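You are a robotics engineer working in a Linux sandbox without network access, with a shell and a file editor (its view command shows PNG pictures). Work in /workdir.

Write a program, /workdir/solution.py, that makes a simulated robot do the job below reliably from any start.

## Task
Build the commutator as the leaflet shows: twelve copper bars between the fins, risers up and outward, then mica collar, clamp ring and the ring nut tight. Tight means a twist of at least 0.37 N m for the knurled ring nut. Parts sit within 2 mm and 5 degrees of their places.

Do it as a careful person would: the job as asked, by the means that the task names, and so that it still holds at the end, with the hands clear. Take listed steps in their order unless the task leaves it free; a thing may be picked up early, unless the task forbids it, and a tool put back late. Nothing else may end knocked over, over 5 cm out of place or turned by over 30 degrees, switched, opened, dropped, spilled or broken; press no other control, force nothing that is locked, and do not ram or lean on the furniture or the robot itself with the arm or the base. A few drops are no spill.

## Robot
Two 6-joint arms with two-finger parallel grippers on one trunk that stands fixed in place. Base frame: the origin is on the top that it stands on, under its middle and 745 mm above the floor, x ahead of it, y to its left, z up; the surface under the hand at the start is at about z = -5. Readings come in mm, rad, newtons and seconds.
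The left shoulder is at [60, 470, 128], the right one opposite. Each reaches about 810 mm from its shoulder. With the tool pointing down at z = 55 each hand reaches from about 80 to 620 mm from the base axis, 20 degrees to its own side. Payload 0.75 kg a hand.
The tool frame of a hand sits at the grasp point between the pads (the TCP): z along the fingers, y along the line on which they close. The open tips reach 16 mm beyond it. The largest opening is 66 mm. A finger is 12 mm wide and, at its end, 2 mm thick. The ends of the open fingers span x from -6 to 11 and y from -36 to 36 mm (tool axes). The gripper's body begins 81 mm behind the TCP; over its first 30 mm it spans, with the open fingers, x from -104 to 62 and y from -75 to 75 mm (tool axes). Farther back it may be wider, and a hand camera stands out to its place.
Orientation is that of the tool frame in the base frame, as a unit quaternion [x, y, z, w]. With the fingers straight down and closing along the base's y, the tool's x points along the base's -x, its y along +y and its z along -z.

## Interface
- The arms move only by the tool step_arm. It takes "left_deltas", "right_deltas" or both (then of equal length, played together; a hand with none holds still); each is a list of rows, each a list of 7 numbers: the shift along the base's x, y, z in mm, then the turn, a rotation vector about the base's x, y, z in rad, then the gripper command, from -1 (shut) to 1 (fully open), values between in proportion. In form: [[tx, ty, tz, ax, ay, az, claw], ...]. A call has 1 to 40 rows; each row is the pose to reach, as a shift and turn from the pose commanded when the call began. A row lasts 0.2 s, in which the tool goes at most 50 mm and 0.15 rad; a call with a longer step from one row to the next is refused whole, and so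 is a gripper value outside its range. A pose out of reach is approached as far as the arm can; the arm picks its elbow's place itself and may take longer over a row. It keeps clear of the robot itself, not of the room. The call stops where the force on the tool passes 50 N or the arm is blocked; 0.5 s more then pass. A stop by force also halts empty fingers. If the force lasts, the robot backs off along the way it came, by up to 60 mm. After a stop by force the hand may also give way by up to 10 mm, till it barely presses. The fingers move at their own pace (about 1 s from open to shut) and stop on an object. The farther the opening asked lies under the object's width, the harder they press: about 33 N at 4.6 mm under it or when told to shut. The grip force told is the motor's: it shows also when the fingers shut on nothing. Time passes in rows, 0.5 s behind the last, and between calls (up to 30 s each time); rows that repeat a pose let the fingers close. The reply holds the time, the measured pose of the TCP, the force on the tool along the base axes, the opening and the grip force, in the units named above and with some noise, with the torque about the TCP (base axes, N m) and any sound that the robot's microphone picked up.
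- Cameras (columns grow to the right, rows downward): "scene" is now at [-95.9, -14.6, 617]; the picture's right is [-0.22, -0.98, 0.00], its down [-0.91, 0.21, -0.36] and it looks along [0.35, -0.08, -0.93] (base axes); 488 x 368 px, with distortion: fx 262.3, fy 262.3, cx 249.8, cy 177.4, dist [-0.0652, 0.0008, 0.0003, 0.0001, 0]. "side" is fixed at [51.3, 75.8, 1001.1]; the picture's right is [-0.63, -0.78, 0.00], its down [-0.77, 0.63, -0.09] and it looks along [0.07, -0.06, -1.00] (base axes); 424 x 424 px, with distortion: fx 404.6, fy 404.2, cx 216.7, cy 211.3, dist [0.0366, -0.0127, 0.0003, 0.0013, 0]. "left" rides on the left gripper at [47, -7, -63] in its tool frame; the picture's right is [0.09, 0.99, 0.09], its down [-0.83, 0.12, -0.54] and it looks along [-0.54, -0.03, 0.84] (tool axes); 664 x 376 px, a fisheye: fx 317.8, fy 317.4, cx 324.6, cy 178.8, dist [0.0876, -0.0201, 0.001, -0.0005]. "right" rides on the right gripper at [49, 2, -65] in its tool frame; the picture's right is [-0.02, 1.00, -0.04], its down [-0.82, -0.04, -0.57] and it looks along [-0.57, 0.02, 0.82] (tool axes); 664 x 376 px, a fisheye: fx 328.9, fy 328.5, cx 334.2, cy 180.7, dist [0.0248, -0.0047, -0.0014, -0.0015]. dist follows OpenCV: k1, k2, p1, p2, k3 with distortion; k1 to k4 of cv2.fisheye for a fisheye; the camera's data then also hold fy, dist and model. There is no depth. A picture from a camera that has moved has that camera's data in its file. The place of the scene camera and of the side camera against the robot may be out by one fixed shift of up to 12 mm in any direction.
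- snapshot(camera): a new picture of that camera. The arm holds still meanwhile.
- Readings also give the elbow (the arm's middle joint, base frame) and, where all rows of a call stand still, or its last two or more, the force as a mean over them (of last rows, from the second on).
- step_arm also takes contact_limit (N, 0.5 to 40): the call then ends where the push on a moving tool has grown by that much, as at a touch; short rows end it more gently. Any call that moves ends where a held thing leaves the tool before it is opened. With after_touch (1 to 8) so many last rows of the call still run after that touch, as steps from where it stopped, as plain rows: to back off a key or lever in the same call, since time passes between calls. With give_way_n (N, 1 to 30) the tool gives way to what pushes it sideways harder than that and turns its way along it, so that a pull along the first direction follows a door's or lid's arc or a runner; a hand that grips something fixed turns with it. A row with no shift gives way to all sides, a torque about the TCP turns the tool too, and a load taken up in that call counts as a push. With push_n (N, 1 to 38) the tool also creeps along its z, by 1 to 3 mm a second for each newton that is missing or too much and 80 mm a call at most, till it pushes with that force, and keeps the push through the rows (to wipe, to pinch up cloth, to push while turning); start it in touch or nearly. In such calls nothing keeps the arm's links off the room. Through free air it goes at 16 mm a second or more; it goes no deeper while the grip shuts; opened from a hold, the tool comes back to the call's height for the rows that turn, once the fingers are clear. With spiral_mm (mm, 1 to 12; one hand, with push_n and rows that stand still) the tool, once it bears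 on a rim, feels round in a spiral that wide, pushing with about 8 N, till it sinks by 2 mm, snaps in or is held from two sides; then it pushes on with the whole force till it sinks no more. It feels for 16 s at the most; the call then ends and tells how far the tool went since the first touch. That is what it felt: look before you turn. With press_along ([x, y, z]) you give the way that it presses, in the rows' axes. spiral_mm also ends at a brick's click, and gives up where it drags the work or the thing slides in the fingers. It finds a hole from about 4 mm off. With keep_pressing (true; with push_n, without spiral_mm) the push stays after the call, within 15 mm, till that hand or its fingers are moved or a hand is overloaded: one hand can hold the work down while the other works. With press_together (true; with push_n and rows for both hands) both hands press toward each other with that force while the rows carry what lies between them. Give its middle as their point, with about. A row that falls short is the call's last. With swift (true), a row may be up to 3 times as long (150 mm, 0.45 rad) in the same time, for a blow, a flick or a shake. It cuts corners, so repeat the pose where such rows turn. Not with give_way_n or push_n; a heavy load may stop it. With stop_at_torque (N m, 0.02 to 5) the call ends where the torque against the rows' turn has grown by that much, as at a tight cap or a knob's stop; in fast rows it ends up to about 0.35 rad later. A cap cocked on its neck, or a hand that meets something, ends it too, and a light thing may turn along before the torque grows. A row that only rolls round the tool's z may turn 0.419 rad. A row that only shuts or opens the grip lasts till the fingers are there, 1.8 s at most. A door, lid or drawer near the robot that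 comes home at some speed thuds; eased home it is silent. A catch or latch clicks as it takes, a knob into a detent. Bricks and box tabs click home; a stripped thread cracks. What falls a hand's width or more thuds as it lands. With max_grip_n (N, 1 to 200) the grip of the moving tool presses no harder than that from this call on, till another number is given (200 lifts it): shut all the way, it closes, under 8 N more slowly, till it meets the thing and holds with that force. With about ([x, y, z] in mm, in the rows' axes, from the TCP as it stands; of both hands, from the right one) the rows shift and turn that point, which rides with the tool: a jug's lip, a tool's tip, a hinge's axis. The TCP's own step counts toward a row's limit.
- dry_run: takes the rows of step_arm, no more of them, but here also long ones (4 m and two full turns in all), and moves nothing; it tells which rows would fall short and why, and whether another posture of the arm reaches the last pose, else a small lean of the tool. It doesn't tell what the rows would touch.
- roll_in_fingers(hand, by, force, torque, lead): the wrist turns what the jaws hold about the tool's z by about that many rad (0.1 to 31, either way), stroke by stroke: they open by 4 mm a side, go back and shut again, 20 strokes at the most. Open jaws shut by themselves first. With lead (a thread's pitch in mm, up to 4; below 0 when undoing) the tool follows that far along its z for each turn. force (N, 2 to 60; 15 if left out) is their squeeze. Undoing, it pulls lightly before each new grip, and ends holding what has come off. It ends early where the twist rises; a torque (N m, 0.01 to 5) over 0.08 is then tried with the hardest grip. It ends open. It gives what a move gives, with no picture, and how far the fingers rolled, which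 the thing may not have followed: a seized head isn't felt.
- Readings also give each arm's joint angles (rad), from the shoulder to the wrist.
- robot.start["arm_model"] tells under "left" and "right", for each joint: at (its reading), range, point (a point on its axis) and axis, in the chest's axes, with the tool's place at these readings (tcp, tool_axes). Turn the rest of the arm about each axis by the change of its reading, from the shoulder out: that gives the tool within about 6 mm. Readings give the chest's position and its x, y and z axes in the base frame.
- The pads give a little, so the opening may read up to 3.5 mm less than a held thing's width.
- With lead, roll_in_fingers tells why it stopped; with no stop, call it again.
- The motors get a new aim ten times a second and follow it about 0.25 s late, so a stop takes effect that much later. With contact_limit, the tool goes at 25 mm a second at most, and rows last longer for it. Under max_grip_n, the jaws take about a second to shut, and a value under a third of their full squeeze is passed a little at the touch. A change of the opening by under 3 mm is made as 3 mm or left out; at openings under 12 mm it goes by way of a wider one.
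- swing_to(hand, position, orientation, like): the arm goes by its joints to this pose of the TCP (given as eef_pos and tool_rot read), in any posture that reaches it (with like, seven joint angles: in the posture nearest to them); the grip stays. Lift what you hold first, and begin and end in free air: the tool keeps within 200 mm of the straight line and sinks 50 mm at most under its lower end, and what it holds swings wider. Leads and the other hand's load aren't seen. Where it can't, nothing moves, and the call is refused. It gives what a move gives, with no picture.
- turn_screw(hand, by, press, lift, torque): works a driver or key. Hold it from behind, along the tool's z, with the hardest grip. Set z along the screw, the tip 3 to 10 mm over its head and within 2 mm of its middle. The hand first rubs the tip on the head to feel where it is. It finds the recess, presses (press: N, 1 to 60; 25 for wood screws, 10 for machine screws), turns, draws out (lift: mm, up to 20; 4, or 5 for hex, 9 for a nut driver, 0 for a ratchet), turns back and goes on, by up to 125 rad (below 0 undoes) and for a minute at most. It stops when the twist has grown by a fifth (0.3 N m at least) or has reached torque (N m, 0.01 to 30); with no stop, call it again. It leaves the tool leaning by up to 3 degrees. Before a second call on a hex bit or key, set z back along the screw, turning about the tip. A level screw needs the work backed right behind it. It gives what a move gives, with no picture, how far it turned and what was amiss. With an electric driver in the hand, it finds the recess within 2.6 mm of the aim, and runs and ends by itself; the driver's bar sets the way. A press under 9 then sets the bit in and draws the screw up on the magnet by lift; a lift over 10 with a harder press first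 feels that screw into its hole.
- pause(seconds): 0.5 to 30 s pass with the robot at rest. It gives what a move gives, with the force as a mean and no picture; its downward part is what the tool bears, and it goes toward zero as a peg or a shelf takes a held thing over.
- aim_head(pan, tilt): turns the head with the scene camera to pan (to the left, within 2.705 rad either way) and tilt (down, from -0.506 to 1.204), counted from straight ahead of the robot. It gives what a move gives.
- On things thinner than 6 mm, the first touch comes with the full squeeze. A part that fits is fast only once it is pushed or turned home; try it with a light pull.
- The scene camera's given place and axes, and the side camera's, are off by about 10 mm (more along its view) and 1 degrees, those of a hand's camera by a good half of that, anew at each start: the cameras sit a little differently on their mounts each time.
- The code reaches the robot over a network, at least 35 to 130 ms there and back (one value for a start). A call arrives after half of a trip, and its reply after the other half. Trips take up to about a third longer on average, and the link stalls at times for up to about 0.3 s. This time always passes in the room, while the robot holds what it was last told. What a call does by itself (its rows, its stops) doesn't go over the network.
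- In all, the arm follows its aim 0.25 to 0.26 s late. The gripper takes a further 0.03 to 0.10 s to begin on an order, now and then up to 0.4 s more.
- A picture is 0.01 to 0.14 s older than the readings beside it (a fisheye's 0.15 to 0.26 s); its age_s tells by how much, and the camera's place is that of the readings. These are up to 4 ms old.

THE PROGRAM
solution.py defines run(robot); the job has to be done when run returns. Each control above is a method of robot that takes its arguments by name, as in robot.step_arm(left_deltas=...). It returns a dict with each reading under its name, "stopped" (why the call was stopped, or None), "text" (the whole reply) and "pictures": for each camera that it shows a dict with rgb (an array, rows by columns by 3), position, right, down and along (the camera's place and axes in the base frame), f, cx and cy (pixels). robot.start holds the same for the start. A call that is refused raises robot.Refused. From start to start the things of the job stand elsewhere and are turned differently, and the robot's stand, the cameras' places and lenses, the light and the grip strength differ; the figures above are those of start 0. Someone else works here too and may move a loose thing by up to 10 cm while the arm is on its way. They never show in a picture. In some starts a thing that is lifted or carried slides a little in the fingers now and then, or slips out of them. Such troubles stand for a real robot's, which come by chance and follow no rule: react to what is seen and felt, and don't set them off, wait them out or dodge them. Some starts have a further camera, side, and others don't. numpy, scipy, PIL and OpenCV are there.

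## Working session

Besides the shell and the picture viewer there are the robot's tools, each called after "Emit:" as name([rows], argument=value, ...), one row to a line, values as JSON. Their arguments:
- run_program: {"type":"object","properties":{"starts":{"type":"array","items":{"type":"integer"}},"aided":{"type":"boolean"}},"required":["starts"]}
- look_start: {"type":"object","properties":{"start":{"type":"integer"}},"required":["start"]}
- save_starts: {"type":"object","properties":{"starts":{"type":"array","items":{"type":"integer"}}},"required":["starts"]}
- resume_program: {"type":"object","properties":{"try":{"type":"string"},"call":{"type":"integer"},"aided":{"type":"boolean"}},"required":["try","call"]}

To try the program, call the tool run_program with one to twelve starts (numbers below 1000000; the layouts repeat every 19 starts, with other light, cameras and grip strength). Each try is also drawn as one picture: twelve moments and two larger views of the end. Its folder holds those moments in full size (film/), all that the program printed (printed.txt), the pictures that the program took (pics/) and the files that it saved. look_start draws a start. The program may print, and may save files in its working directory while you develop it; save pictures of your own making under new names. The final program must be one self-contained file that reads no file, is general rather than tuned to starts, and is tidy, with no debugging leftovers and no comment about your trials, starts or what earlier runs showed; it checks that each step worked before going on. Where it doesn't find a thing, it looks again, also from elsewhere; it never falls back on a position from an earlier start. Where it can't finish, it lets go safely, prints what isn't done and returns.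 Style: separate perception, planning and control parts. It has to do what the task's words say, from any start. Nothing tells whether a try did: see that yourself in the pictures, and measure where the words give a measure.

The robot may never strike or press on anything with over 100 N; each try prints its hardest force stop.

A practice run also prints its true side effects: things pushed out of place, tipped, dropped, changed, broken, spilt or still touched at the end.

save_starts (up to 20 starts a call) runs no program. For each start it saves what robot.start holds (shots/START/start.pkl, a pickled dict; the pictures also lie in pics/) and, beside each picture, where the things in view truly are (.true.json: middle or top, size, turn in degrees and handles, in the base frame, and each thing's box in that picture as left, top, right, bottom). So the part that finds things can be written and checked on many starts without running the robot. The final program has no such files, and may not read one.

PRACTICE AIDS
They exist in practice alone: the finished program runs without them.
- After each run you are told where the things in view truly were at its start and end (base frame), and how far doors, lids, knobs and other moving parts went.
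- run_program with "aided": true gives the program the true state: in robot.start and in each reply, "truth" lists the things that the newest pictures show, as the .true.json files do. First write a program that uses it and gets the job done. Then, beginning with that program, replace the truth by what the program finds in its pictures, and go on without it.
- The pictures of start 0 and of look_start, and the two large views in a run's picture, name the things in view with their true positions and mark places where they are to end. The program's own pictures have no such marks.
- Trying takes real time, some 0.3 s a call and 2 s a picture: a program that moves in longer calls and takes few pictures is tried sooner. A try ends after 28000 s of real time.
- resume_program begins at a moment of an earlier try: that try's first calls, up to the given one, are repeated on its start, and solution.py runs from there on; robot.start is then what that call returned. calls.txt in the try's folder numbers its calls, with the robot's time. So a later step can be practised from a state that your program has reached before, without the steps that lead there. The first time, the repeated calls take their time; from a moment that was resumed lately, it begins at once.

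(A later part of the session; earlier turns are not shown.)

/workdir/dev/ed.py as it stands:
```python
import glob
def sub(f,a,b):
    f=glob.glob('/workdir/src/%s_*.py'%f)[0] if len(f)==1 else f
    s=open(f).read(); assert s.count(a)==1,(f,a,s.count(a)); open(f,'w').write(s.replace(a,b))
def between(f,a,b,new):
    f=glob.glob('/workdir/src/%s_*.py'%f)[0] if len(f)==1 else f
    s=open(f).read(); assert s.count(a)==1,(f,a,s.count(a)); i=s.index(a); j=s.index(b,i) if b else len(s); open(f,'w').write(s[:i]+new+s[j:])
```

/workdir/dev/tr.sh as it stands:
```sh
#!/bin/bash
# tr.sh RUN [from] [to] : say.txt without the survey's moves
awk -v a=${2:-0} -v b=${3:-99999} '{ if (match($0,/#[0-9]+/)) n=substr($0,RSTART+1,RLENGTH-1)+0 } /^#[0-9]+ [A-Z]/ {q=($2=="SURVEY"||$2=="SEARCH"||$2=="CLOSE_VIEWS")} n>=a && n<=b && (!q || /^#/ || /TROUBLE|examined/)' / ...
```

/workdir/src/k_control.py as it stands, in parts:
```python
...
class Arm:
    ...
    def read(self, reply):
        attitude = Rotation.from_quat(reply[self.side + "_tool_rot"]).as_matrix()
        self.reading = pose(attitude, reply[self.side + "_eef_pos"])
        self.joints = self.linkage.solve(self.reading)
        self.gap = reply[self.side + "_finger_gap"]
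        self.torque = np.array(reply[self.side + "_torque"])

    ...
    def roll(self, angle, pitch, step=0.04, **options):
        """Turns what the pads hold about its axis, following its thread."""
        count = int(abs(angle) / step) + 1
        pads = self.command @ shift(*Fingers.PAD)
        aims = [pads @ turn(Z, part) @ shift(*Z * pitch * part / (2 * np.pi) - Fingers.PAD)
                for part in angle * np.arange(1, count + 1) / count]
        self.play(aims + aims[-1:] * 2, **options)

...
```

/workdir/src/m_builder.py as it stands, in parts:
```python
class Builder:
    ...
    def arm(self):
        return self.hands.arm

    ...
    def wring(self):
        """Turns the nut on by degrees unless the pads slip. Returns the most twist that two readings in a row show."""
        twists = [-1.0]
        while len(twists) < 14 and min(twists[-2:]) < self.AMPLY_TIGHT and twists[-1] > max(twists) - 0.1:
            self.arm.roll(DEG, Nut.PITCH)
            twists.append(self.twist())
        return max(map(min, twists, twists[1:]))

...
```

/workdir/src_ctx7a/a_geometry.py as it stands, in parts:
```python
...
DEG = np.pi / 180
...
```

```bash
cd /workdir && python - <<'E'
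exec(open('dev/ed.py').read())
between('m','    def wring(self):','            self.arm.roll(DEG','''    def wring(self):
        """Turns on by degrees; pads that slip bite again on the nut's next facet.

        Returns the most twist that two readings in a row show.
        """
        twists = [-1.0]
        while len(twists) < 34 and min(twists[-2:]) < self.AMPLY_TIGHT:
''')
E
sed -n '/def wring/,/def tighten/p' src/m_builder.py | tail -8; awk 'length($0)>120 {print FILENAME": "$0}' src/*.py; rm -rf runs/026_* runs/027_* runs/031_*; dev/mk.sh; cp -r src src_ctx7b
```

```text
        """
        twists = [-1.0]
        while len(twists) < 34 and min(twists[-2:]) < self.AMPLY_TIGHT:
            self.arm.roll(DEG, Nut.PITCH)
            twists.append(self.twist())
        return max(map(min, twists, twists[1:]))

    def tighten(self):
2087 solution.py
```

Emit:
run_program(starts=[38004,38015,38014,38010,38011,38000,38023,38034,38033,38003,38007,38009])

```text
start 38004: the program ran to its end; ended at 1219 s after 539 calls; force stops 0; side effects: none; picture: runs/032_start38004/film.png
truly, at the start (base frame, mm): copper bar middle [212.0, 131.0, 26.0], turned 16.0 degrees; copper bar middle [218.0, 89.0, 26.0], turned 7.0 degrees; copper bar middle [223.0, 47.0, 26.0], turned 13.0 degrees; copper bar middle [277.0, 139.0, 26.0], turned 7.0 degrees; copper bar middle [284.0, 96.0, 26.0], turned 8.0 degrees; copper bar middle [288.0, 55.0, 26.0], turned 7.0 degrees; copper bar middle [259.0, -151.0, 26.0], turned -12.0 degrees; copper bar middle [250.0, -193.0, 26.0], turned -12.0 degrees; copper bar middle [241.0, -234.0, 26.0], turned -12.0 degrees; copper bar middle [324.0, -165.0, 26.0], turned -12.0 degrees; copper bar middle [315.0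, -207.0, 26.0], turned -12.0 degrees; copper bar middle [306.0, -248.0, 26.0], turned -12.0 degrees; mica collar middle [416.0, -224.0, 7.0], turned -101.0 degrees; steel clamp ring middle [403.0, 94.0, 9.0], turned -102.0 degrees; knurled ring nut middle [382.0, -355.0, 3.0], turned 127.0 degrees; pocket block middle [278.0, -199.0, 6.0], turned -102.0 degrees
truly, at the end (base frame, mm): copper bar middle [294.0, -11.0, 43.0], turned 115.0 degrees; copper bar middle [278.0, -24.0, 43.0], turned 145.0 degrees; copper bar middle [271.0, -44.0, 43.0], turned 176.0 degrees; copper bar middle [348.0, -29.0, 43.0], turned 26.0 degrees; copper bar middle [334.0, -14.0, 43.0], turned 56.0 degrees; copper bar middle [314.0, -7.0, 43.0], turned 86.0 degrees; copper bar middle [275.0, -65.0, 43.0], turned -153.0 degrees; copper bar middle [288.0, -81.0, 43.0], turned -124.0 degrees; copper bar middle [309.0, -88.0, 43.0], turned -94.0 degrees; copper bar middle [352.0, -50.0, 43.0], turned -4.0 degrees; copper bar middle [345.0, -70.0, 43.0], turned -34.0 degrees; copper bar middle [329.0, -84.0, 43.0], turned -63.0 degrees; mica collar middle [312.0, -47.0, 63.0], turned -128.0 degrees; steel clamp ring middle [312.0, -47.0, 67.0], turned -128.0 degrees; knurled ring nut middle [311.0, -47.0, 84.0], turned 128.0 degrees; pocket block middle [278.0, -199.0, 6.0], turned -102.0 degrees
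trouble #330 a mica collar is not where it was seen
twist 0.6
Done: twelve bars, the collar and the clamp ring are fitted, and the ring nut is tight.
cpu 82 MB 239

start 38015: the program ran to its end; ended at 811 s after 374 calls; force stops 0; side effects: wc ring is still touched; picture: runs/032_start38015/film.png
truly, at the start (base frame, mm): copper bar middle [144.0, 319.0, 31.0], turned 9.0 degrees; copper bar middle [152.0, 275.0, 31.0], turned 9.0 degrees; copper bar middle [159.0, 231.0, 31.0], turned -2.0 degrees; copper bar middle [213.0, 331.0, 31.0], turned 9.0 degrees; copper bar middle [221.0, 286.0, 31.0], turned 9.0 degrees; copper bar middle [228.0, 242.0, 31.0], turned 12.0 degrees; copper bar middle [236.0, -147.0, 31.0], turned -14.0 degrees; copper bar middle [225.0, -191.0, 31.0], turned -14.0 degrees; copper bar middle [214.0, -234.0, 31.0], turned -20.0 degrees; copper bar middle [304.0, -163.0, 31.0], turned -23.0 degrees; copper bar middle [292.0, -208.0, 31.0], turned -14.0 degrees; copper bar middle [281.0, -251.0, 31.0], turned -14.0 degrees; mica collar middle [316.0, 218.0, 10.0], turned -110.0 degrees; steel clamp ring middle [351.0, -91.0, 12.0], turned -98.0 degrees; knurled ring nut middle [380.0, -219.0, 6.0], turned -86.0 degrees; pocket block middle [181.0, 280.0, 9.0], turned -81.0 degrees
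truly, at the end (base frame, mm): copper bar middle [261.0, 90.0, 49.0], turned 100.0 degrees; copper bar middle [242.0, 81.0, 49.0], turned 129.0 degrees; copper bar middle [228.0, 63.0, 49.0], turned 159.0 degrees; copper bar middle [302.0, 75.0, 49.0], turned 39.0 degrees; copper bar middle [284.0, 88.0, 49.0], turned 70.0 degrees; copper bar middle [312.0, 55.0, 49.0], turned 9.0 degrees; copper bar middle [254.0, 8.0, 49.0], turned -110.0 degrees; copper bar middle [235.0, 20.0, 49.0], turned -140.0 degrees; copper bar middle [226.0, 41.0, 49.0], turned -170.0 degrees; copper bar middle [310.0, 32.0, 49.0], turned -21.0 degrees; copper bar middle [297.0, 14.0, 49.0], turned -51.0 degrees; copper bar middle [276.0, 5.0, 49.0], turned -80.0 degrees; mica collar middle [269.0, 48.0, 70.0], turned -101.0 degrees; steel clamp ring middle [271.0, 52.0, 92.0], turned -111.0 degrees; knurled ring nut middle [380.0, -219.0, 6.0], turned -86.0 degrees; pocket block middle [181.0, 280.0, 9.0], turned -81.0 degrees
trouble #366 row 1 steps farther than a row can; nothing moved
trouble #366 row 1 steps farther than a row can; nothing moved
trouble #366 row 1 steps farther than a row can; nothing moved
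trouble #366 row 1 steps farther than a row can; nothing moved
trouble #366 row 1 steps farther than a row can; nothing moved
trouble #366 row 1 steps farther than a row can; nothing moved
trouble #366 row 1 steps farther than a row can; nothing moved
trouble #366 row 1 steps farther than a row can; nothing moved
Not done: 1 x clamp ring not fitted, 1 x ring nut not fitted, ring nut not made tight in its seat (row 1 steps farther than a row can; nothing moved).
cpu 63 MB 238

start 38014: the program ran to its end; ended at 1322 s after 544 calls; force stops 0; side effects: none; picture: runs/032_start38014/film.png
truly, at the start (base frame, mm): copper bar middle [98.0, 124.0, 21.0], turned -6.0 degrees; copper bar middle [93.0, 81.0, 21.0], turned -6.0 degrees; copper bar middle [89.0, 39.0, 21.0], turned -6.0 degrees; copper bar middle [164.0, 117.0, 21.0], turned -6.0 degrees; copper bar middle [160.0, 75.0, 21.0], turned -6.0 degrees; copper bar middle [156.0, 32.0, 21.0], turned -1.0 degrees; copper bar middle [148.0, -174.0, 21.0], turned -22.0 degrees; copper bar middle [137.0, -215.0, 21.0], turned -15.0 degrees; copper bar middle [126.0, -257.0, 21.0], turned -15.0 degrees; copper bar middle [212.0, -191.0, 21.0], turned -15.0 degrees; copper bar middle [201.0, -233.0, 21.0], turned -23.0 degrees; copper bar middle [190.0, -274.0, 21.0], turned -15.0 degrees; mica collar middle [317.0, -218.0, 1.0], turned -75.0 degrees; steel clamp ring middle [316.0, 196.0, 3.0], turned -165.0 degrees; knurled ring nut middle [231.0, -342.0, -3.0], turned -56.0 degrees; leaflet middle [511.0, 10.0, 120.0], turned -91.0 degrees
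truly, at the end (base frame, mm): copper bar middle [286.0, -35.0, 38.0], turned 32.0 degrees; copper bar middle [292.0, -55.0, 38.0], turned 2.0 degrees; copper bar middle [229.0, -22.0, 38.0], turned 122.0 degrees; copper bar middle [270.0, -20.0, 38.0], turned 63.0 degrees; copper bar middle [249.0, -15.0, 38.0], turned 92.0 degrees; copper bar middle [214.0, -36.0, 38.0], turned 152.0 degrees; copper bar middle [215.0, -78.0, 38.0], turned -148.0 degrees; copper bar middle [231.0, -93.0, 38.0], turned -118.0 degrees; copper bar middle [209.0, -58.0, 38.0], turned -177.0 degrees; copper bar middle [252.0, -98.0, 38.0], turned -88.0 degrees; copper bar middle [287.0, -76.0, 38.0], turned -28.0 degrees; copper bar middle [272.0, -92.0, 38.0], turned -59.0 degrees; mica collar middle [250.0, -57.0, 58.0], turned -51.0 degrees; steel clamp ring middle [250.0, -57.0, 62.0], turned 174.0 degrees; knurled ring nut middle [250.0, -56.0, 79.0], turned -153.0 degrees; pocket block middle [164.0, -223.0, 0.0], turned -105.0 degrees
twist 0.62
Done: twelve bars, the collar and the clamp ring are fitted, and the ring nut is tight.
cpu 88 MB 239

start 38010: the program ran to its end; ended at 1187 s after 530 calls; force stops 0; side effects: none; picture: runs/032_start38010/film.png
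truly, at the start (base frame, mm): copper bar middle [171.0, 156.0, 29.0], turned -18.0 degrees; copper bar middle [157.0, 113.0, 29.0], turned -18.0 degrees; copper bar middle [143.0, 70.0, 29.0], turned -7.0 degrees; copper bar middle [237.0, 134.0, 29.0], turned -18.0 degrees; copper bar middle [223.0, 91.0, 29.0], turned -18.0 degrees; copper bar middle [209.0, 48.0, 29.0], turned -22.0 degrees; copper bar middle [193.0, -248.0, 29.0], turned 23.0 degrees; copper bar middle [211.0, -290.0, 29.0], turned 23.0 degrees; copper bar middle [229.0, -331.0, 29.0], turned 23.0 degrees; copper bar middle [257.0, -221.0, 29.0], turned 23.0 degrees; copper bar middle [275.0, -262.0, 29.0], turned 23.0 degrees; copper bar middle [293.0, -303.0, 29.0], turned 14.0 degrees; mica collar middle [428.0, 177.0, 8.0], turned -109.0 degrees; steel clamp ring middle [424.0, -208.0, 10.0], turned -88.0 degrees; knurled ring nut middle [348.0, -349.0, 4.0], turned -144.0 degrees; pocket block middle [238.0, -278.0, 7.0], turned -67.0 degrees
truly, at the end (base frame, mm): copper bar middle [329.0, -20.0, 47.0], turned 83.0 degrees; copper bar middle [290.0, -37.0, 47.0], turned 143.0 degrees; copper bar middle [282.0, -58.0, 47.0], turned 173.0 degrees; copper bar middle [350.0, -28.0, 47.0], turned 54.0 degrees; copper bar middle [307.0, -23.0, 47.0], turned 113.0 degrees; copper bar middle [364.0, -46.0, 47.0], turned 23.0 degrees; copper bar middle [284.0, -80.0, 47.0], turned -156.0 degrees; copper bar middle [298.0, -98.0, 47.0], turned -127.0 degrees; copper bar middle [359.0, -89.0, 47.0], turned -37.0 degrees; copper bar middle [319.0, -106.0, 47.0], turned -97.0 degrees; copper bar middle [341.0, -103.0, 47.0], turned -68.0 degrees; copper bar middle [367.0, -68.0, 47.0],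 turned -7.0 degrees; mica collar middle [323.0, -63.0, 68.0], turned -73.0 degrees; steel clamp ring middle [324.0, -63.0, 72.0], turned 151.0 degrees; knurled ring nut middle [324.0, -63.0, 90.0], turned 112.0 degrees; pocket block middle [238.0, -278.0, 7.0], turned -67.0 degrees
twist 0.69
Done: twelve bars, the collar and the clamp ring are fitted, and the ring nut is tight.
cpu 69 MB 238

start 38011: the program ran to its end; ended at 2159 s after 937 calls; force stops 1, the hardest at 71 N; side effects: none; picture: runs/032_start38011/film.png
truly, at the start (base frame, mm): copper bar middle [30.0, 199.0, 22.0], turned -1.0 degrees; copper bar middle [29.0, 156.0, 22.0], turned -1.0 degrees; copper bar middle [28.0, 113.0, 22.0], turned -10.0 degrees; copper bar middle [98.0, 198.0, 22.0], turned -1.0 degrees; copper bar middle [97.0, 154.0, 22.0], turned 2.0 degrees; copper bar middle [96.0, 110.0, 22.0], turned -1.0 degrees; copper bar middle [78.0, -188.0, 22.0], turned 3.0 degrees; copper bar middle [80.0, -232.0, 22.0], turned 3.0 degrees; copper bar middle [83.0, -275.0, 22.0], turned 3.0 degrees; copper bar middle [146.0, -184.0, 22.0], turned 3.0 degrees; copper bar middle [148.0, -228.0, 22.0], turned 3.0 degrees; copper bar middle [150.0, -272.0, 22.0], turned -9.0 degrees; mica collar middle [292.0, -150.0, 2.0], turned -110.0 degrees; steel clamp ring middle [262.0, 132.0, 4.0], turned -54.0 degrees; knurled ring nut middle [292.0, -263.0, -2.0], turned -101.0 degrees; leaflet middle [514.0, 33.0, 125.0], turned -88.0 degrees
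truly, at the end (base frame, mm): copper bar middle [206.0, 18.0, 40.0], turned 89.0 degrees; copper bar middle [169.0, -2.0, 40.0], turned 148.0 degrees; copper bar middle [185.0, 13.0, 40.0], turned 118.0 degrees; copper bar middle [242.0, -3.0, 40.0], turned 29.0 degrees; copper bar middle [226.0, 12.0, 40.0], turned 59.0 degrees; copper bar middle [247.0, -25.0, 40.0], turned -2.0 degrees; copper bar middle [168.0, -44.0, 40.0], turned -151.0 degrees; copper bar middle [240.0, -45.0, 40.0], turned -32.0 degrees; copper bar middle [163.0, -23.0, 40.0], turned 179.0 degrees; copper bar middle [203.0, -66.0, 40.0], turned -91.0 degrees; copper bar middle [225.0, -61.0, 40.0], turned -61.0 degrees; copper bar middle [183.0, -59.0, 40.0], turned -122.0 degrees; mica collar middle [205.0, -23.0, 60.0], turned -89.0 degrees; steel clamp ring middle [205.0, -24.0, 64.0], turned -56.0 degrees; knurled ring nut middle [205.0, -24.0, 82.0], turned -112.0 degrees; pocket block middle [110.0, -230.0, 1.0], turned -87.0 degrees
trouble #301 stopped in row 4 (right hand): the held thing left the tool; the commanded pose is now the
trouble #424 a pose is out of reach
trouble #428 a pose is out of reach
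trouble #470 stopped in row 7 (right hand): the held thing left the tool; the commanded pose is now the
trouble #580 a pose is out of reach
trouble #624 stopped in row 1 (right hand): the force on the tool passed its limit at 71 N (the reading
twist 0.69
Done: twelve bars, the collar and the clamp ring are fitted, and the ring nut is tight.
cpu 214 MB 246

start 38000: the program ran to its end; ended at 2090 s after 823 calls; force stops 0; side effects: none; picture: runs/032_start38000/film.png
truly, at the start (base frame, mm): copper bar middle [51.0, 187.0, 24.0], turned 44.0 degrees; copper bar middle [87.0, 162.0, 24.0], turned 56.0 degrees; copper bar middle [122.0, 138.0, 24.0], turned 56.0 degrees; copper bar middle [89.0, 241.0, 24.0], turned 56.0 degrees; copper bar middle [124.0, 217.0, 24.0], turned 59.0 degrees; copper bar middle [160.0, 193.0, 24.0], turned 67.0 degrees; copper bar middle [168.0, -170.0, 24.0], turned -1.0 degrees; copper bar middle [168.0, -213.0, 24.0], turned -1.0 degrees; copper bar middle [168.0, -256.0, 24.0], turned -1.0 degrees; copper bar middle [235.0, -171.0, 24.0], turned -1.0 degrees; copper bar middle [234.0, -214.0, 24.0], turned -1.0 degrees; copper bar middle [234.0, -256.0, 24.0], turned -1.0 degrees; mica collar middle [278.0, 192.0, 4.0], turned -59.0 degrees; steel clamp ring middle [351.0, -14.0, 6.0], turned -88.0 degrees; knurled ring nut middle [295.0, -321.0, 1.0], turned 23.0 degrees; leaflet middle [515.0, 111.0, 136.0], turned -75.0 degrees
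truly, at the end (base frame, mm): copper bar middle [189.0, 12.0, 41.0], turned 165.0 degrees; copper bar middle [218.0, 41.0, 41.0], turned 105.0 degrees; copper bar middle [200.0, 31.0, 41.0], turned 134.0 degrees; copper bar middle [239.0, 41.0, 41.0], turned 75.0 degrees; copper bar middle [268.0, 12.0, 41.0], turned 15.0 degrees; copper bar middle [258.0, 31.0, 41.0], turned 45.0 degrees; copper bar middle [189.0, -9.0, 41.0], turned -165.0 degrees; copper bar middle [199.0, -27.0, 41.0], turned -136.0 degrees; copper bar middle [217.0, -38.0, 41.0], turned -106.0 degrees; copper bar middle [238.0, -39.0, 41.0], turned -75.0 degrees; copper bar middle [257.0, -28.0, 41.0], turned -46.0 degrees; copper bar middle [268.0, -10.0, 41.0], turned -16.0 degrees; mica collar middle [228.0, 1.0, 61.0], turned -89.0 degrees; steel clamp ring middle [228.0, 2.0, 65.0], turned -148.0 degrees; knurled ring nut middle [228.0, 1.0, 82.0], turned 16.0 degrees; pocket block middle [196.0, -213.0, 3.0], turned -91.0 degrees
trouble #125 stopped in row 10 (left hand): the held thing left the tool; the commanded pose is now the
trouble #193 something keeps the fingers from a copper bar
trouble #265 something keeps the fingers from a copper bar
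trouble #626 stopped in row 5 (right hand): the held thing left the tool; the commanded pose is now the
twist 0.62
Done: twelve bars, the collar and the clamp ring are fitted, and the ring nut is tight.
cpu 319 MB 250

start 38023: the program ran to its end; ended at 1092 s after 485 calls; force stops 0; side effects: none; picture: runs/032_start38023/film.png
truly, at the start (base frame, mm): copper bar middle [212.0, 131.0, 26.0], turned 16.0 degrees; copper bar middle [218.0, 89.0, 26.0], turned 7.0 degrees; copper bar middle [223.0, 47.0, 26.0], turned 13.0 degrees; copper bar middle [277.0, 139.0, 26.0], turned 7.0 degrees; copper bar middle [284.0, 96.0, 26.0], turned 8.0 degrees; copper bar middle [288.0, 55.0, 26.0], turned 7.0 degrees; copper bar middle [259.0, -151.0, 26.0], turned -12.0 degrees; copper bar middle [250.0, -193.0, 26.0], turned -12.0 degrees; copper bar middle [241.0, -234.0, 26.0], turned -12.0 degrees; copper bar middle [324.0, -165.0, 26.0], turned -12.0 degrees; copper bar middle [315.0, -207.0, 26.0], turned -12.0 degrees; copper bar middle [306.0, -248.0, 26.0], turned -12.0 degrees; mica collar middle [416.0, -224.0, 7.0], turned -101.0 degrees; steel clamp ring middle [403.0, 94.0, 9.0], turned -102.0 degrees; knurled ring nut middle [382.0, -355.0, 3.0], turned 127.0 degrees; pocket block middle [245.0, 92.0, 6.0], turned -83.0 degrees
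truly, at the end (base frame, mm): copper bar middle [294.0, -11.0, 43.0], turned 115.0 degrees; copper bar middle [277.0, -24.0, 43.0], turned 146.0 degrees; copper bar middle [271.0, -44.0, 43.0], turned 176.0 degrees; copper bar middle [348.0, -29.0, 43.0], turned 26.0 degrees; copper bar middle [334.0, -13.0, 43.0], turned 57.0 degrees; copper bar middle [314.0, -7.0, 43.0], turned 86.0 degrees; copper bar middle [275.0, -65.0, 43.0], turned -153.0 degrees; copper bar middle [289.0, -81.0, 43.0], turned -123.0 degrees; copper bar middle [308.0, -88.0, 43.0], turned -94.0 degrees; copper bar middle [352.0, -50.0, 43.0], turned -3.0 degrees; copper bar middle [345.0, -70.0, 43.0], turned -34.0 degrees; copper bar middle [329.0, -84.0, 43.0], turned -63.0 degrees; mica collar middle [312.0, -48.0, 63.0], turned 142.0 degrees; steel clamp ring middle [311.0, -48.0, 67.0], turned -83.0 degrees; knurled ring nut middle [311.0, -47.0, 84.0], turned 125.0 degrees; pocket block middle [278.0, -199.0, 6.0], turned -102.0 degrees
twist 0.57
Done: twelve bars, the collar and the clamp ring are fitted, and the ring nut is tight.
cpu 64 MB 238

start 38034: the program ran to its end; ended at 1396 s after 584 calls; force stops 0; side effects: none; picture: runs/032_start38034/film.png
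truly, at the start (base frame, mm): copper bar middle [145.0, 319.0, 31.0], turned 9.0 degrees; copper bar middle [152.0, 275.0, 31.0], turned 9.0 degrees; copper bar middle [159.0, 231.0, 31.0], turned -2.0 degrees; copper bar middle [213.0, 331.0, 31.0], turned 9.0 degrees; copper bar middle [221.0, 286.0, 31.0], turned 9.0 degrees; copper bar middle [228.0, 242.0, 31.0], turned 12.0 degrees; copper bar middle [235.0, -147.0, 31.0], turned -14.0 degrees; copper bar middle [225.0, -191.0, 31.0], turned -14.0 degrees; copper bar middle [214.0, -234.0, 31.0], turned -20.0 degrees; copper bar middle [304.0, -163.0, 31.0], turned -23.0 degrees; copper bar middle [292.0, -208.0, 31.0], turned -14.0 degrees; copper bar middle [281.0, -251.0, 31.0], turned -14.0 degrees; mica collar middle [316.0, 218.0, 10.0], turned -110.0 degrees; steel clamp ring middle [351.0, -91.0, 12.0], turned -98.0 degrees; knurled ring nut middle [380.0, -219.0, 6.0], turned -86.0 degrees; pocket block middle [181.0, 280.0, 9.0], turned -81.0 degrees
truly, at the end (base frame, mm): copper bar middle [262.0, 90.0, 49.0], turned 99.0 degrees; copper bar middle [312.0, 55.0, 49.0], turned 10.0 degrees; copper bar middle [228.0, 63.0, 49.0], turned 159.0 degrees; copper bar middle [284.0, 88.0, 49.0], turned 70.0 degrees; copper bar middle [242.0, 81.0, 49.0], turned 129.0 degrees; copper bar middle [302.0, 75.0, 49.0], turned 40.0 degrees; copper bar middle [254.0, 7.0, 49.0], turned -110.0 degrees; copper bar middle [235.0, 21.0, 49.0], turned -140.0 degrees; copper bar middle [226.0, 41.0, 49.0], turned -170.0 degrees; copper bar middle [310.0, 33.0, 49.0], turned -20.0 degrees; copper bar middle [296.0, 15.0, 49.0], turned -50.0 degrees; copper bar middle [276.0, 5.0, 49.0], turned -80.0 degrees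; mica collar middle [269.0, 47.0, 70.0], turned -101.0 degrees; steel clamp ring middle [269.0, 48.0, 74.0], turned -111.0 degrees; knurled ring nut middle [269.0, 48.0, 92.0], turned 67.0 degrees; pocket block middle [181.0, 280.0, 9.0], turned -81.0 degrees
trouble #103 stopped in row 7 (left hand): the held thing left the tool; the commanded pose is now the 
trouble #157 a copper bar is not to be found
twist 0.7
Done: twelve bars, the collar and the clamp ring are fitted, and the ring nut is tight.
cpu 148 MB 238

start 38033: the program ran to its end; ended at 1106 s after 482 calls; force stops 0; side effects: none; picture: runs/032_start38033/film.png
truly, at the start (base frame, mm): copper bar middle [98.0, 124.0, 21.0], turned -6.0 degrees; copper bar middle [93.0, 81.0, 21.0], turned -6.0 degrees; copper bar middle [89.0, 39.0, 21.0], turned -6.0 degrees; copper bar middle [164.0, 117.0, 21.0], turned -6.0 degrees; copper bar middle [160.0, 75.0, 21.0], turned -6.0 degrees; copper bar middle [156.0, 32.0, 21.0], turned -1.0 degrees; copper bar middle [148.0, -174.0, 21.0], turned -22.0 degrees; copper bar middle [137.0, -215.0, 21.0], turned -15.0 degrees; copper bar middle [126.0, -257.0, 21.0], turned -15.0 degrees; copper bar middle [212.0, -191.0, 21.0], turned -15.0 degrees; copper bar middle [201.0, -233.0, 21.0], turned -23.0 degrees; copper bar middle [190.0, -274.0, 21.0], turned -15.0 degrees; mica collar middle [317.0, -218.0, 1.0], turned -75.0 degrees; steel clamp ring middle [316.0, 196.0, 3.0], turned -165.0 degrees; knurled ring nut middle [231.0, -342.0, -3.0], turned -56.0 degrees; leaflet middle [511.0, 10.0, 120.0], turned -91.0 degrees
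truly, at the end (base frame, mm): copper bar middle [286.0, -34.0, 38.0], turned 32.0 degrees; copper bar middle [229.0, -21.0, 38.0], turned 122.0 degrees; copper bar middle [292.0, -55.0, 38.0], turned 2.0 degrees; copper bar middle [270.0, -20.0, 38.0], turned 63.0 degrees; copper bar middle [249.0, -15.0, 38.0], turned 92.0 degrees; copper bar middle [214.0, -37.0, 38.0], turned 152.0 degrees; copper bar middle [216.0, -78.0, 38.0], turned -148.0 degrees; copper bar middle [231.0, -92.0, 38.0], turned -118.0 degrees; copper bar middle [209.0, -58.0, 38.0], turned -178.0 degrees; copper bar middle [252.0, -98.0, 38.0], turned -89.0 degrees; copper bar middle [272.0, -91.0, 38.0], turned -59.0 degrees; copper bar middle [287.0, -76.0, 38.0], turned -29.0 degrees; mica collar middle [251.0, -57.0, 58.0], turned -50.0 degrees; steel clamp ring middle [250.0, -57.0, 62.0], turned 174.0 degrees; knurled ring nut middle [250.0, -56.0, 79.0], turned 49.0 degrees; pocket block middle [164.0, -223.0, 0.0], turned -105.0 degrees
twist 0.81
Done: twelve bars, the collar and the clamp ring are fitted, and the ring nut is tight.
cpu 62 MB 239

start 38003: the program ran to its end; ended at 1695 s after 678 calls; force stops 0; side effects: none; picture: runs/032_start38003/film.png
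truly, at the start (base frame, mm): copper bar middle [147.0, 221.0, 26.0], turned -4.0 degrees; copper bar middle [144.0, 177.0, 26.0], turned -4.0 degrees; copper bar middle [141.0, 133.0, 26.0], turned -4.0 degrees; copper bar middle [216.0, 217.0, 26.0], turned -4.0 degrees; copper bar middle [213.0, 172.0, 26.0], turned -4.0 degrees; copper bar middle [210.0, 128.0, 26.0], turned -4.0 degrees; copper bar middle [69.0, -161.0, 26.0], turned 15.0 degrees; copper bar middle [81.0, -204.0, 26.0], turned 15.0 degrees; copper bar middle [93.0, -247.0, 26.0], turned 15.0 degrees; copper bar middle [136.0, -143.0, 26.0], turned 15.0 degrees; copper bar middle [148.0, -186.0, 26.0], turned 15.0 degrees; copper bar middle [160.0, -229.0, 26.0], turned 15.0 degrees; mica collar middle [259.0, -259.0, 5.0], turned -134.0 degrees; steel clamp ring middle [276.0, -145.0, 7.0], turned -108.0 degrees; knurled ring nut middle [326.0, 240.0, 2.0], turned -92.0 degrees; leaflet middle [506.0, 34.0, 137.0], turned -93.0 degrees
truly, at the end (base frame, mm): copper bar middle [160.0, 26.0, 44.0], turned 173.0 degrees; copper bar middle [187.0, 59.0, 44.0], turned 111.0 degrees; copper bar middle [169.0, 47.0, 44.0], turned 142.0 degrees; copper bar middle [242.0, 36.0, 44.0], turned 23.0 degrees; copper bar middle [229.0, 54.0, 44.0], turned 53.0 degrees; copper bar middle [208.0, 63.0, 44.0], turned 82.0 degrees; copper bar middle [245.0, 14.0, 44.0], turned -8.0 degrees; copper bar middle [176.0, -14.0, 44.0], turned -127.0 degrees; copper bar middle [163.0, 4.0, 44.0], turned -157.0 degrees; copper bar middle [197.0, -23.0, 44.0], turned -98.0 degrees; copper bar middle [218.0, -20.0, 44.0], turned -68.0 degrees; copper bar middle [236.0, -7.0, 44.0], turned -38.0 degrees; mica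 collar middle [202.0, 19.0, 64.0], turned -97.0 degrees; steel clamp ring middle [202.0, 19.0, 68.0], turned -71.0 degrees; knurled ring nut middle [203.0, 20.0, 87.0], turned 44.0 degrees; pocket block middle [173.0, 175.0, 4.0], turned -94.0 degrees
trouble #103 stopped in row 5 (left hand): the held thing left the tool; the commanded pose is now the 
trouble #321 stopped in row 16 (right hand): the held thing left the tool; the commanded pose is now th
twist 0.57
Done: twelve bars, the collar and the clamp ring are fitted, and the ring nut is tight.
cpu 193 MB 250

start 38007: the program ran to its end; ended at 1299 s after 551 calls; force stops 0; side effects: none; picture: runs/032_start38007/film.png
truly, at the start (base frame, mm): copper bar middle [208.0, 197.0, 24.0], turned -15.0 degrees; copper bar middle [196.0, 155.0, 24.0], turned -15.0 degrees; copper bar middle [185.0, 113.0, 24.0], turned -15.0 degrees; copper bar middle [273.0, 180.0, 24.0], turned -15.0 degrees; copper bar middle [262.0, 138.0, 24.0], turned -15.0 degrees; copper bar middle [251.0, 96.0, 24.0], turned -26.0 degrees; copper bar middle [169.0, -164.0, 24.0], turned -2.0 degrees; copper bar middle [161.0, -206.0, 24.0], turned -10.0 degrees; copper bar middle [154.0, -249.0, 24.0], turned -10.0 degrees; copper bar middle [236.0, -175.0, 24.0], turned -10.0 degrees; copper bar middle [228.0, -218.0, 24.0], turned -10.0 degrees; copper bar middle [221.0, -261.0, 24.0], turned -10.0 degrees; mica collar middle [313.0, -197.0, 3.0], turned -103.0 degrees; steel clamp ring middle [379.0, 50.0, 5.0], turned 57.0 degrees; knurled ring nut middle [294.0, -288.0, 0.0], turned -94.0 degrees; pocket block middle [224.0, 148.0, 2.0], turned -105.0 degrees
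truly, at the end (base frame, mm): copper bar middle [217.0, 28.0, 41.0], turned 108.0 degrees; copper bar middle [199.0, 16.0, 41.0], turned 138.0 degrees; copper bar middle [189.0, -4.0, 41.0], turned 169.0 degrees; copper bar middle [270.0, 1.0, 41.0], turned 19.0 degrees; copper bar middle [258.0, 19.0, 41.0], turned 49.0 degrees; copper bar middle [239.0, 29.0, 41.0], turned 79.0 degrees; copper bar middle [190.0, -26.0, 41.0], turned -161.0 degrees; copper bar middle [271.0, -21.0, 41.0], turned -12.0 degrees; copper bar middle [202.0, -44.0, 41.0], turned -131.0 degrees; copper bar middle [262.0, -40.0, 41.0], turned -42.0 degrees; copper bar middle [243.0, -52.0, 41.0], turned -72.0 degrees; copper bar middle [222.0, -54.0, 41.0], turned -101.0 degrees; mica collar middle [230.0, -12.0, 61.0], turned -91.0 degrees; steel clamp ring middle [230.0, -12.0, 65.0], turned 68.0 degrees; knurled ring nut middle [230.0, -12.0, 83.0], turned 9.0 degrees; pocket block middle [190.0, -211.0, 2.0], turned -100.0 degrees
twist 0.56
Done: twelve bars, the collar and the clamp ring are fitted, and the ring nut is tight.
cpu 86 MB 238

start 38009: the program ran to its end; ended at 1084 s after 483 calls; force stops 0; side effects: none; picture: runs/032_start38009/film.png
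truly, at the start (base frame, mm): copper bar middle [121.0, 251.0, 22.0], turned 8.0 degrees; copper bar middle [127.0, 209.0, 22.0], turned 20.0 degrees; copper bar middle [133.0, 166.0, 22.0], turned 14.0 degrees; copper bar middle [187.0, 260.0, 22.0], turned 8.0 degrees; copper bar middle [193.0, 218.0, 22.0], turned 8.0 degrees; copper bar middle [198.0, 175.0, 22.0], turned 8.0 degrees; copper bar middle [157.0, -76.0, 22.0], turned 8.0 degrees; copper bar middle [163.0, -118.0, 22.0], turned 8.0 degrees; copper bar middle [169.0, -161.0, 22.0], turned 8.0 degrees; copper bar middle [223.0, -67.0, 22.0], turned 8.0 degrees; copper bar middle [229.0, -109.0, 22.0], turned 8.0 degrees; copper bar middle [235.0, -151.0, 22.0], turned 8.0 degrees; mica collar middle [363.0, -240.0, 2.0], turned 18.0 degrees; steel clamp ring middle [353.0, -47.0, 4.0], turned -77.0 degrees; knurled ring nut middle [353.0, 145.0, -1.0], turned -98.0 degrees; pocket block middle [191.0, -114.0, 1.0], turned -82.0 degrees
truly, at the end (base frame, mm): copper bar middle [189.0, 104.0, 39.0], turned 98.0 degrees; copper bar middle [170.0, 96.0, 39.0], turned 128.0 degrees; copper bar middle [157.0, 79.0, 39.0], turned 158.0 degrees; copper bar middle [235.0, 69.0, 39.0], turned 9.0 degrees; copper bar middle [227.0, 89.0, 39.0], turned 38.0 degrees; copper bar middle [210.0, 101.0, 39.0], turned 68.0 degrees; copper bar middle [163.0, 39.0, 39.0], turned -141.0 degrees; copper bar middle [154.0, 58.0, 39.0], turned -172.0 degrees; copper bar middle [179.0, 25.0, 39.0], turned -111.0 degrees; copper bar middle [200.0, 23.0, 39.0], turned -82.0 degrees; copper bar middle [220.0, 31.0, 39.0], turned -52.0 degrees; copper bar middle [233.0, 48.0, 39.0], turned -21.0 degrees; mica collar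 middle [194.0, 64.0, 59.0], turned -108.0 degrees; steel clamp ring middle [194.0, 64.0, 63.0], turned -91.0 degrees; knurled ring nut middle [195.0, 63.0, 81.0], turned 101.0 degrees; leaflet middle [510.0, 134.0, 131.0], turned -80.0 degrees
twist 0.74
Done: twelve bars, the collar and the clamp ring are fitted, and the ring nut is tight.
cpu 70 MB 239
```

```bash
cd /workdir && wc -l src/*.py && dev/tr.sh 032_start38015 350 376
```

```text
   94 src/a_geometry.py
  106 src/b_shapes.py
  203 src/c_parts.py
  212 src/d_fit.py
  124 src/e_look.py
   86 src/f_calibration.py
  194 src/g_scene.py
   84 src/h_arm_model.py
  280 src/i_plan.py
  154 src/k_control.py
  214 src/l_hands.py
  217 src/m_builder.py
 1968 total
 #351 l move [340. 370. 200.] left [0.7 0.7 -2.2 0.2 0.2 -0.2] F [6.2, -3.7, 2.2] gap 66.0 
 #353 r move [361. -102.4 82.7] left [-0.5 -0.1 -0. -0.1 0.2 0.1] F [-2.4, -4.7, 1.9] gap 66.0 
 #354 find 632 score 0.56 sight 207 [361.6 -89.2 -1.4 -0.1 0.2 -0.] vs exp [0.6 -2.3 1.5 -0.2 -0.1 -0.]
 #355 r move [361.5 -93.2 41.7] left [0.4 1.2 0.6 0.1 -0.3 0.] F [0.0, -1.3, 2.3] gap 66.0 
 #356 find 632 score 0.51 sight 266 [362.1 -89.5 -1.5 -0.3 -0.1 -0.] vs exp [0.5 -0.3 -0.1 0.3 -0.1 -0.]
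 #357 r move [362. -89.5 26.2] left [1. -0.3 -0.1 -0. 0.1 -0.1] F [1.6, 0.6, 3.3] gap 66.0 T
 #358 grip [0] gap 49.0 pad [360. -90.1 12.4]
 #359 r move [360. -90. 45.8] left [0. -0.3 2.8 0.5 -0.3 0.1] F [-0.2, 1.1, -8.8] gap 49.0 
#359 SLIP_ON 
 #360 r move [276.9 49.3 140.] left [0.6 -0.3 -3.4 -0.4 0.1 -0.] F [-2.1, -5.5, -3.5] gap 49.0 
 #361 r move [276.9 49.3 133.] left [0.3 0.7 -0.3 0.1 0.1 -0.1] F [0.2, 1.7, 0.3] gap 49.0 
#361 SEE_HELD
 #362 find 632 score 0.42 sight 255 [276.7 48.7 108.2 0.2 -0. 77.1] vs exp [-0.3 0. 0.2 0.2 -0.1 0.]
 #363 r move [276.9 49.6 128.9] left [0.1 0.4 -0.1 -0. -0.2 -0.1] F [1.3, 0.4, -1.7] gap 49.0 
 #364 r move [276.9 49.6 116.9] left [-1. 0.6 -0.3 -0.1 0.2 0.1] F [-0.7, -2.4, -1.9] gap 49.0 T
 #365 r move [276.9 49.6 98.] left [-2.1 -1.8 -4.7 -0.4 0.3 0.1] F [-1.2, -3.8, 1.7] gap 49.0 T
 #366 r move [276.9 49.6 79.] left [-2.7 -3. -23.3 -2. 0.9 0.1] F [-0.2, -4.1, 18.8] gap 49.0 T
TROUBLE row 1 steps farther than a row can; nothing moved
#366 FREE
#366 SET_DOWN
TROUBLE row 1 steps farther than a row can; nothing moved
#366 FREE
#366 SET_DOWN
TROUBLE row 1 steps farther than a row can; nothing moved
#366 FREE
#366 SET_DOWN
TROUBLE row 1 steps farther than a row can; nothing moved
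#366 FREE
#366 SET_DOWN
TROUBLE row 1 steps farther than a row can; nothing moved
#366 LEAVE
#366 FREE
#366 SET_DOWN
TROUBLE row 1 steps farther than a row can; nothing moved
#366 FREE
#366 SET_DOWN
TROUBLE row 1 steps farther than a row can; nothing moved
#366 FREE
#366 SET_DOWN
TROUBLE row 1 steps farther than a row can; nothing moved
```

```bash
cd /workdir && cat src/k_control.py
```

```text
# ======================================================================================
# Control
# ======================================================================================


class Trouble(Exception):
    """A step did not work."""


class Lag:
    """Learns how far beyond its goal a soft arm must be aimed, for friction, its weight and its load.

    The gains: an offset of the aim (6), each joint's friction (6), the shoulder's friction under
    weight (1), the weight that each joint is short of bearing (6), and the share of the load (1).
    """

    COMPLIANCE = np.array([1.3, 0.5, 0.33, 1.5, 1.4, 4.0]) * DEG
    SCATTER = np.array([0.55] * 3 + [0.13 * DEG] * 3)
    DRIFT = np.r_[[0.7] * 3, [0.12 * DEG] * 3, np.zeros(14)]

    def __init__(self, linkage):
        self.linkage = linkage
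        self.gains = np.r_[np.zeros(6), np.array([0.25, 0.35, 0.45, 0.12, 0.22, 0.35, 0.8]) * DEG, np.full(6, 5.0), 1]
        self.doubt = np.diag(np.r_[np.zeros(6), np.full(6, 0.1 * DEG), 0.3 * DEG, np.full(6, 1.5), 0.25] ** 2)
        self.restart()

    def restart(self):
        self.gains[:6] = self.doubt[:6] = self.doubt[:, :6] = 0
        self.doubt += np.diag((4 * self.DRIFT) ** 2)

    def effects(self, joints, directions, load):
        """The tool's pose, its Jacobian, and its twist for a unit of each gain."""
        tool, points, axes = self.linkage.chain(joints)
        jacobian = np.c_[np.cross(axes, tool[:3, 3] - points), axes].T
        levers = np.cross(axes, apply(tool, 0.6 * self.linkage.wrist) - points)[:, 2] / 1000
        offset = np.eye(6)
        offset[3:, 3:] = tool[:3, :3]
        friction, sag = jacobian * directions, jacobian * self.COMPLIANCE
        return tool, jacobian, np.c_[offset, friction, friction[:, 1] * abs(levers[1]), sag * levers,
                                     sag @ jacobian[2] * load / 1000]

    def aim(self, joints, directions, load):
        tool, _, effects = self.effects(joints, directions, load)
        return moved(tool, effects @ self.gains)

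    def learn(self, joints, directions, load, reached):
        tool, jacobian, effects = self.effects(joints, directions, load)
        idle = jacobian * (1 - np.abs(directions)) * 0.5 * DEG
        spread = self.doubt @ effects.T
        gain = spread @ np.linalg.inv(effects @ spread + np.diag(self.SCATTER ** 2) + idle @ idle.T)
        self.gains += gain @ difference(tool, reached)
        doubt = self.doubt - gain @ spread.T
        self.doubt = (doubt + doubt.T) / 2

    def travel(self, angle):
        self.doubt += np.diag(self.DRIFT ** 2) * (0.05 + min(angle, 2))


class Arm:
    """Moves one arm to true poses: the readings corrected by the joints' calibrated offsets."""

    ROWS = 22
    ROLL = 2.6
    EMPTY = 4.0
    SINKING_STEP, HELD_UP = 12.0, 12.0

    def __init__(self, robot, side):
        self.robot, self.side = robot, side
        chest = pose(np.transpose(robot.start["chest axes"]), robot.start["chest position"])
        self.linkage = Linkage(robot.start["arm_model"][side], chest)
        self.outward = np.sign(self.linkage.shoulder[1])
        self.lag = Lag(self.linkage)
        self.offsets, self.mount = np.zeros(6), None
        self.load = 0.0
        self.read(robot.start)
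        self.opening = self.gap
        self.command = self.lag.aim(self.joints, np.zeros(6), self.load)

    def read(self, reply):
        attitude = Rotation.from_quat(reply[self.side + "_tool_rot"]).as_matrix()
        self.reading = pose(attitude, reply[self.side + "_eef_pos"])
        self.joints = self.linkage.solve(self.reading)
        self.gap = reply[self.side + "_finger_gap"]
        self.torque = np.array(reply[self.side + "_torque"])

    @property
    def tool(self):
        return self.linkage.forward(self.joints + self.offsets)

    def joints_for(self, tool):
        return self.linkage.solve(tool) - self.offsets

    def play(self, aims, **options):
        """Sends the aims as rows; raises Trouble where the robot stops short of them."""
        claw = float(np.clip(2 * self.opening / Fingers.OPEN - 1, -1, 1))
        for part in np.array_split(np.array(aims), (len(aims) - 1) // self.ROWS + 1):
            rows = [difference(aim, self.command).tolist() + [claw] for aim in part]
            try:
                reply = self.robot.step_arm(**{self.side + "_deltas": rows}, **options)
            except self.robot.Refused as refusal:
                raise Trouble(refusal) from refusal
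            self.read(reply)
            if reply["stopped"] or "out of reach" in reply["text"]:
                self.lag.restart()
                self.command = self.lag.aim(self.joints, np.zeros(6), self.load)
                raise Trouble(reply["stopped"] or "a pose is out of reach")
            self.command = part[-1]
            if self.load and self.gap < self.EMPTY:
                raise Trouble("a part has slipped out of the fingers")

    def move(self, *goals, step=40.0, touching=False):
        """Goes through the goals in straight lines. Returns the twist that is left to the last one."""
        path = [self.joints]
        for start, goal in zip((self.tool, *goals), goals):
            pace = min(step, self.SINKING_STEP) if goal[2, 3] < start[2, 3] - 10 else step
            path += self.linkage.line(path[-1], self.joints_for(goal), pace, 0.12)
        directions = np.clip(np.diff(path, axis=0) / (0.03 * DEG), -1, 1)
        aims = [self.lag.aim(joints, way, self.load) for joints, way in zip(path[1:], directions)]
        self.play(aims + aims[-1:] * 2)
        self.lag.travel(length(path[-1] - path[0]))
        left = difference(goals[-1], self.tool)
        if not touching:
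            if length(left[:3]) > self.HELD_UP:
                raise Trouble(f"something holds up the {self.side} hand")
            self.lag.learn(path[-1], directions[-1], self.load, self.reading)
        return left

    def settle(self, goal, within=1.5, tries=3):
        """Moves through free air until the tool has come to rest close to the goal."""
        for _ in range(tries):
            left = difference(goal, self.tool)
            if length(left[:3]) > within or length(left[3:]) > within * DEG:
                self.move(goal, step=20)

    def relax(self):
        """Stops pushing on what the hand touches."""
        self.play([self.lag.aim(self.joints, np.zeros(6), self.load)] * 2)

    def roll(self, angle, pitch, step=0.04, **options):
        """Turns what the pads hold about its axis, following its thread."""
        count = int(abs(angle) / step) + 1
        pads = self.command @ shift(*Fingers.PAD)
        aims = [pads @ turn(Z, part) @ shift(*Z * pitch * part / (2 * np.pi) - Fingers.PAD)
                for part in angle * np.arange(1, count + 1) / count]
        self.play(aims + aims[-1:] * 2, **options)

    def picture(self):
        return self.robot.snapshot(camera=self.side)["pictures"][self.side]

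    def grip(self, opening):
        self.opening = opening
        self.play([self.command] * 6)
```

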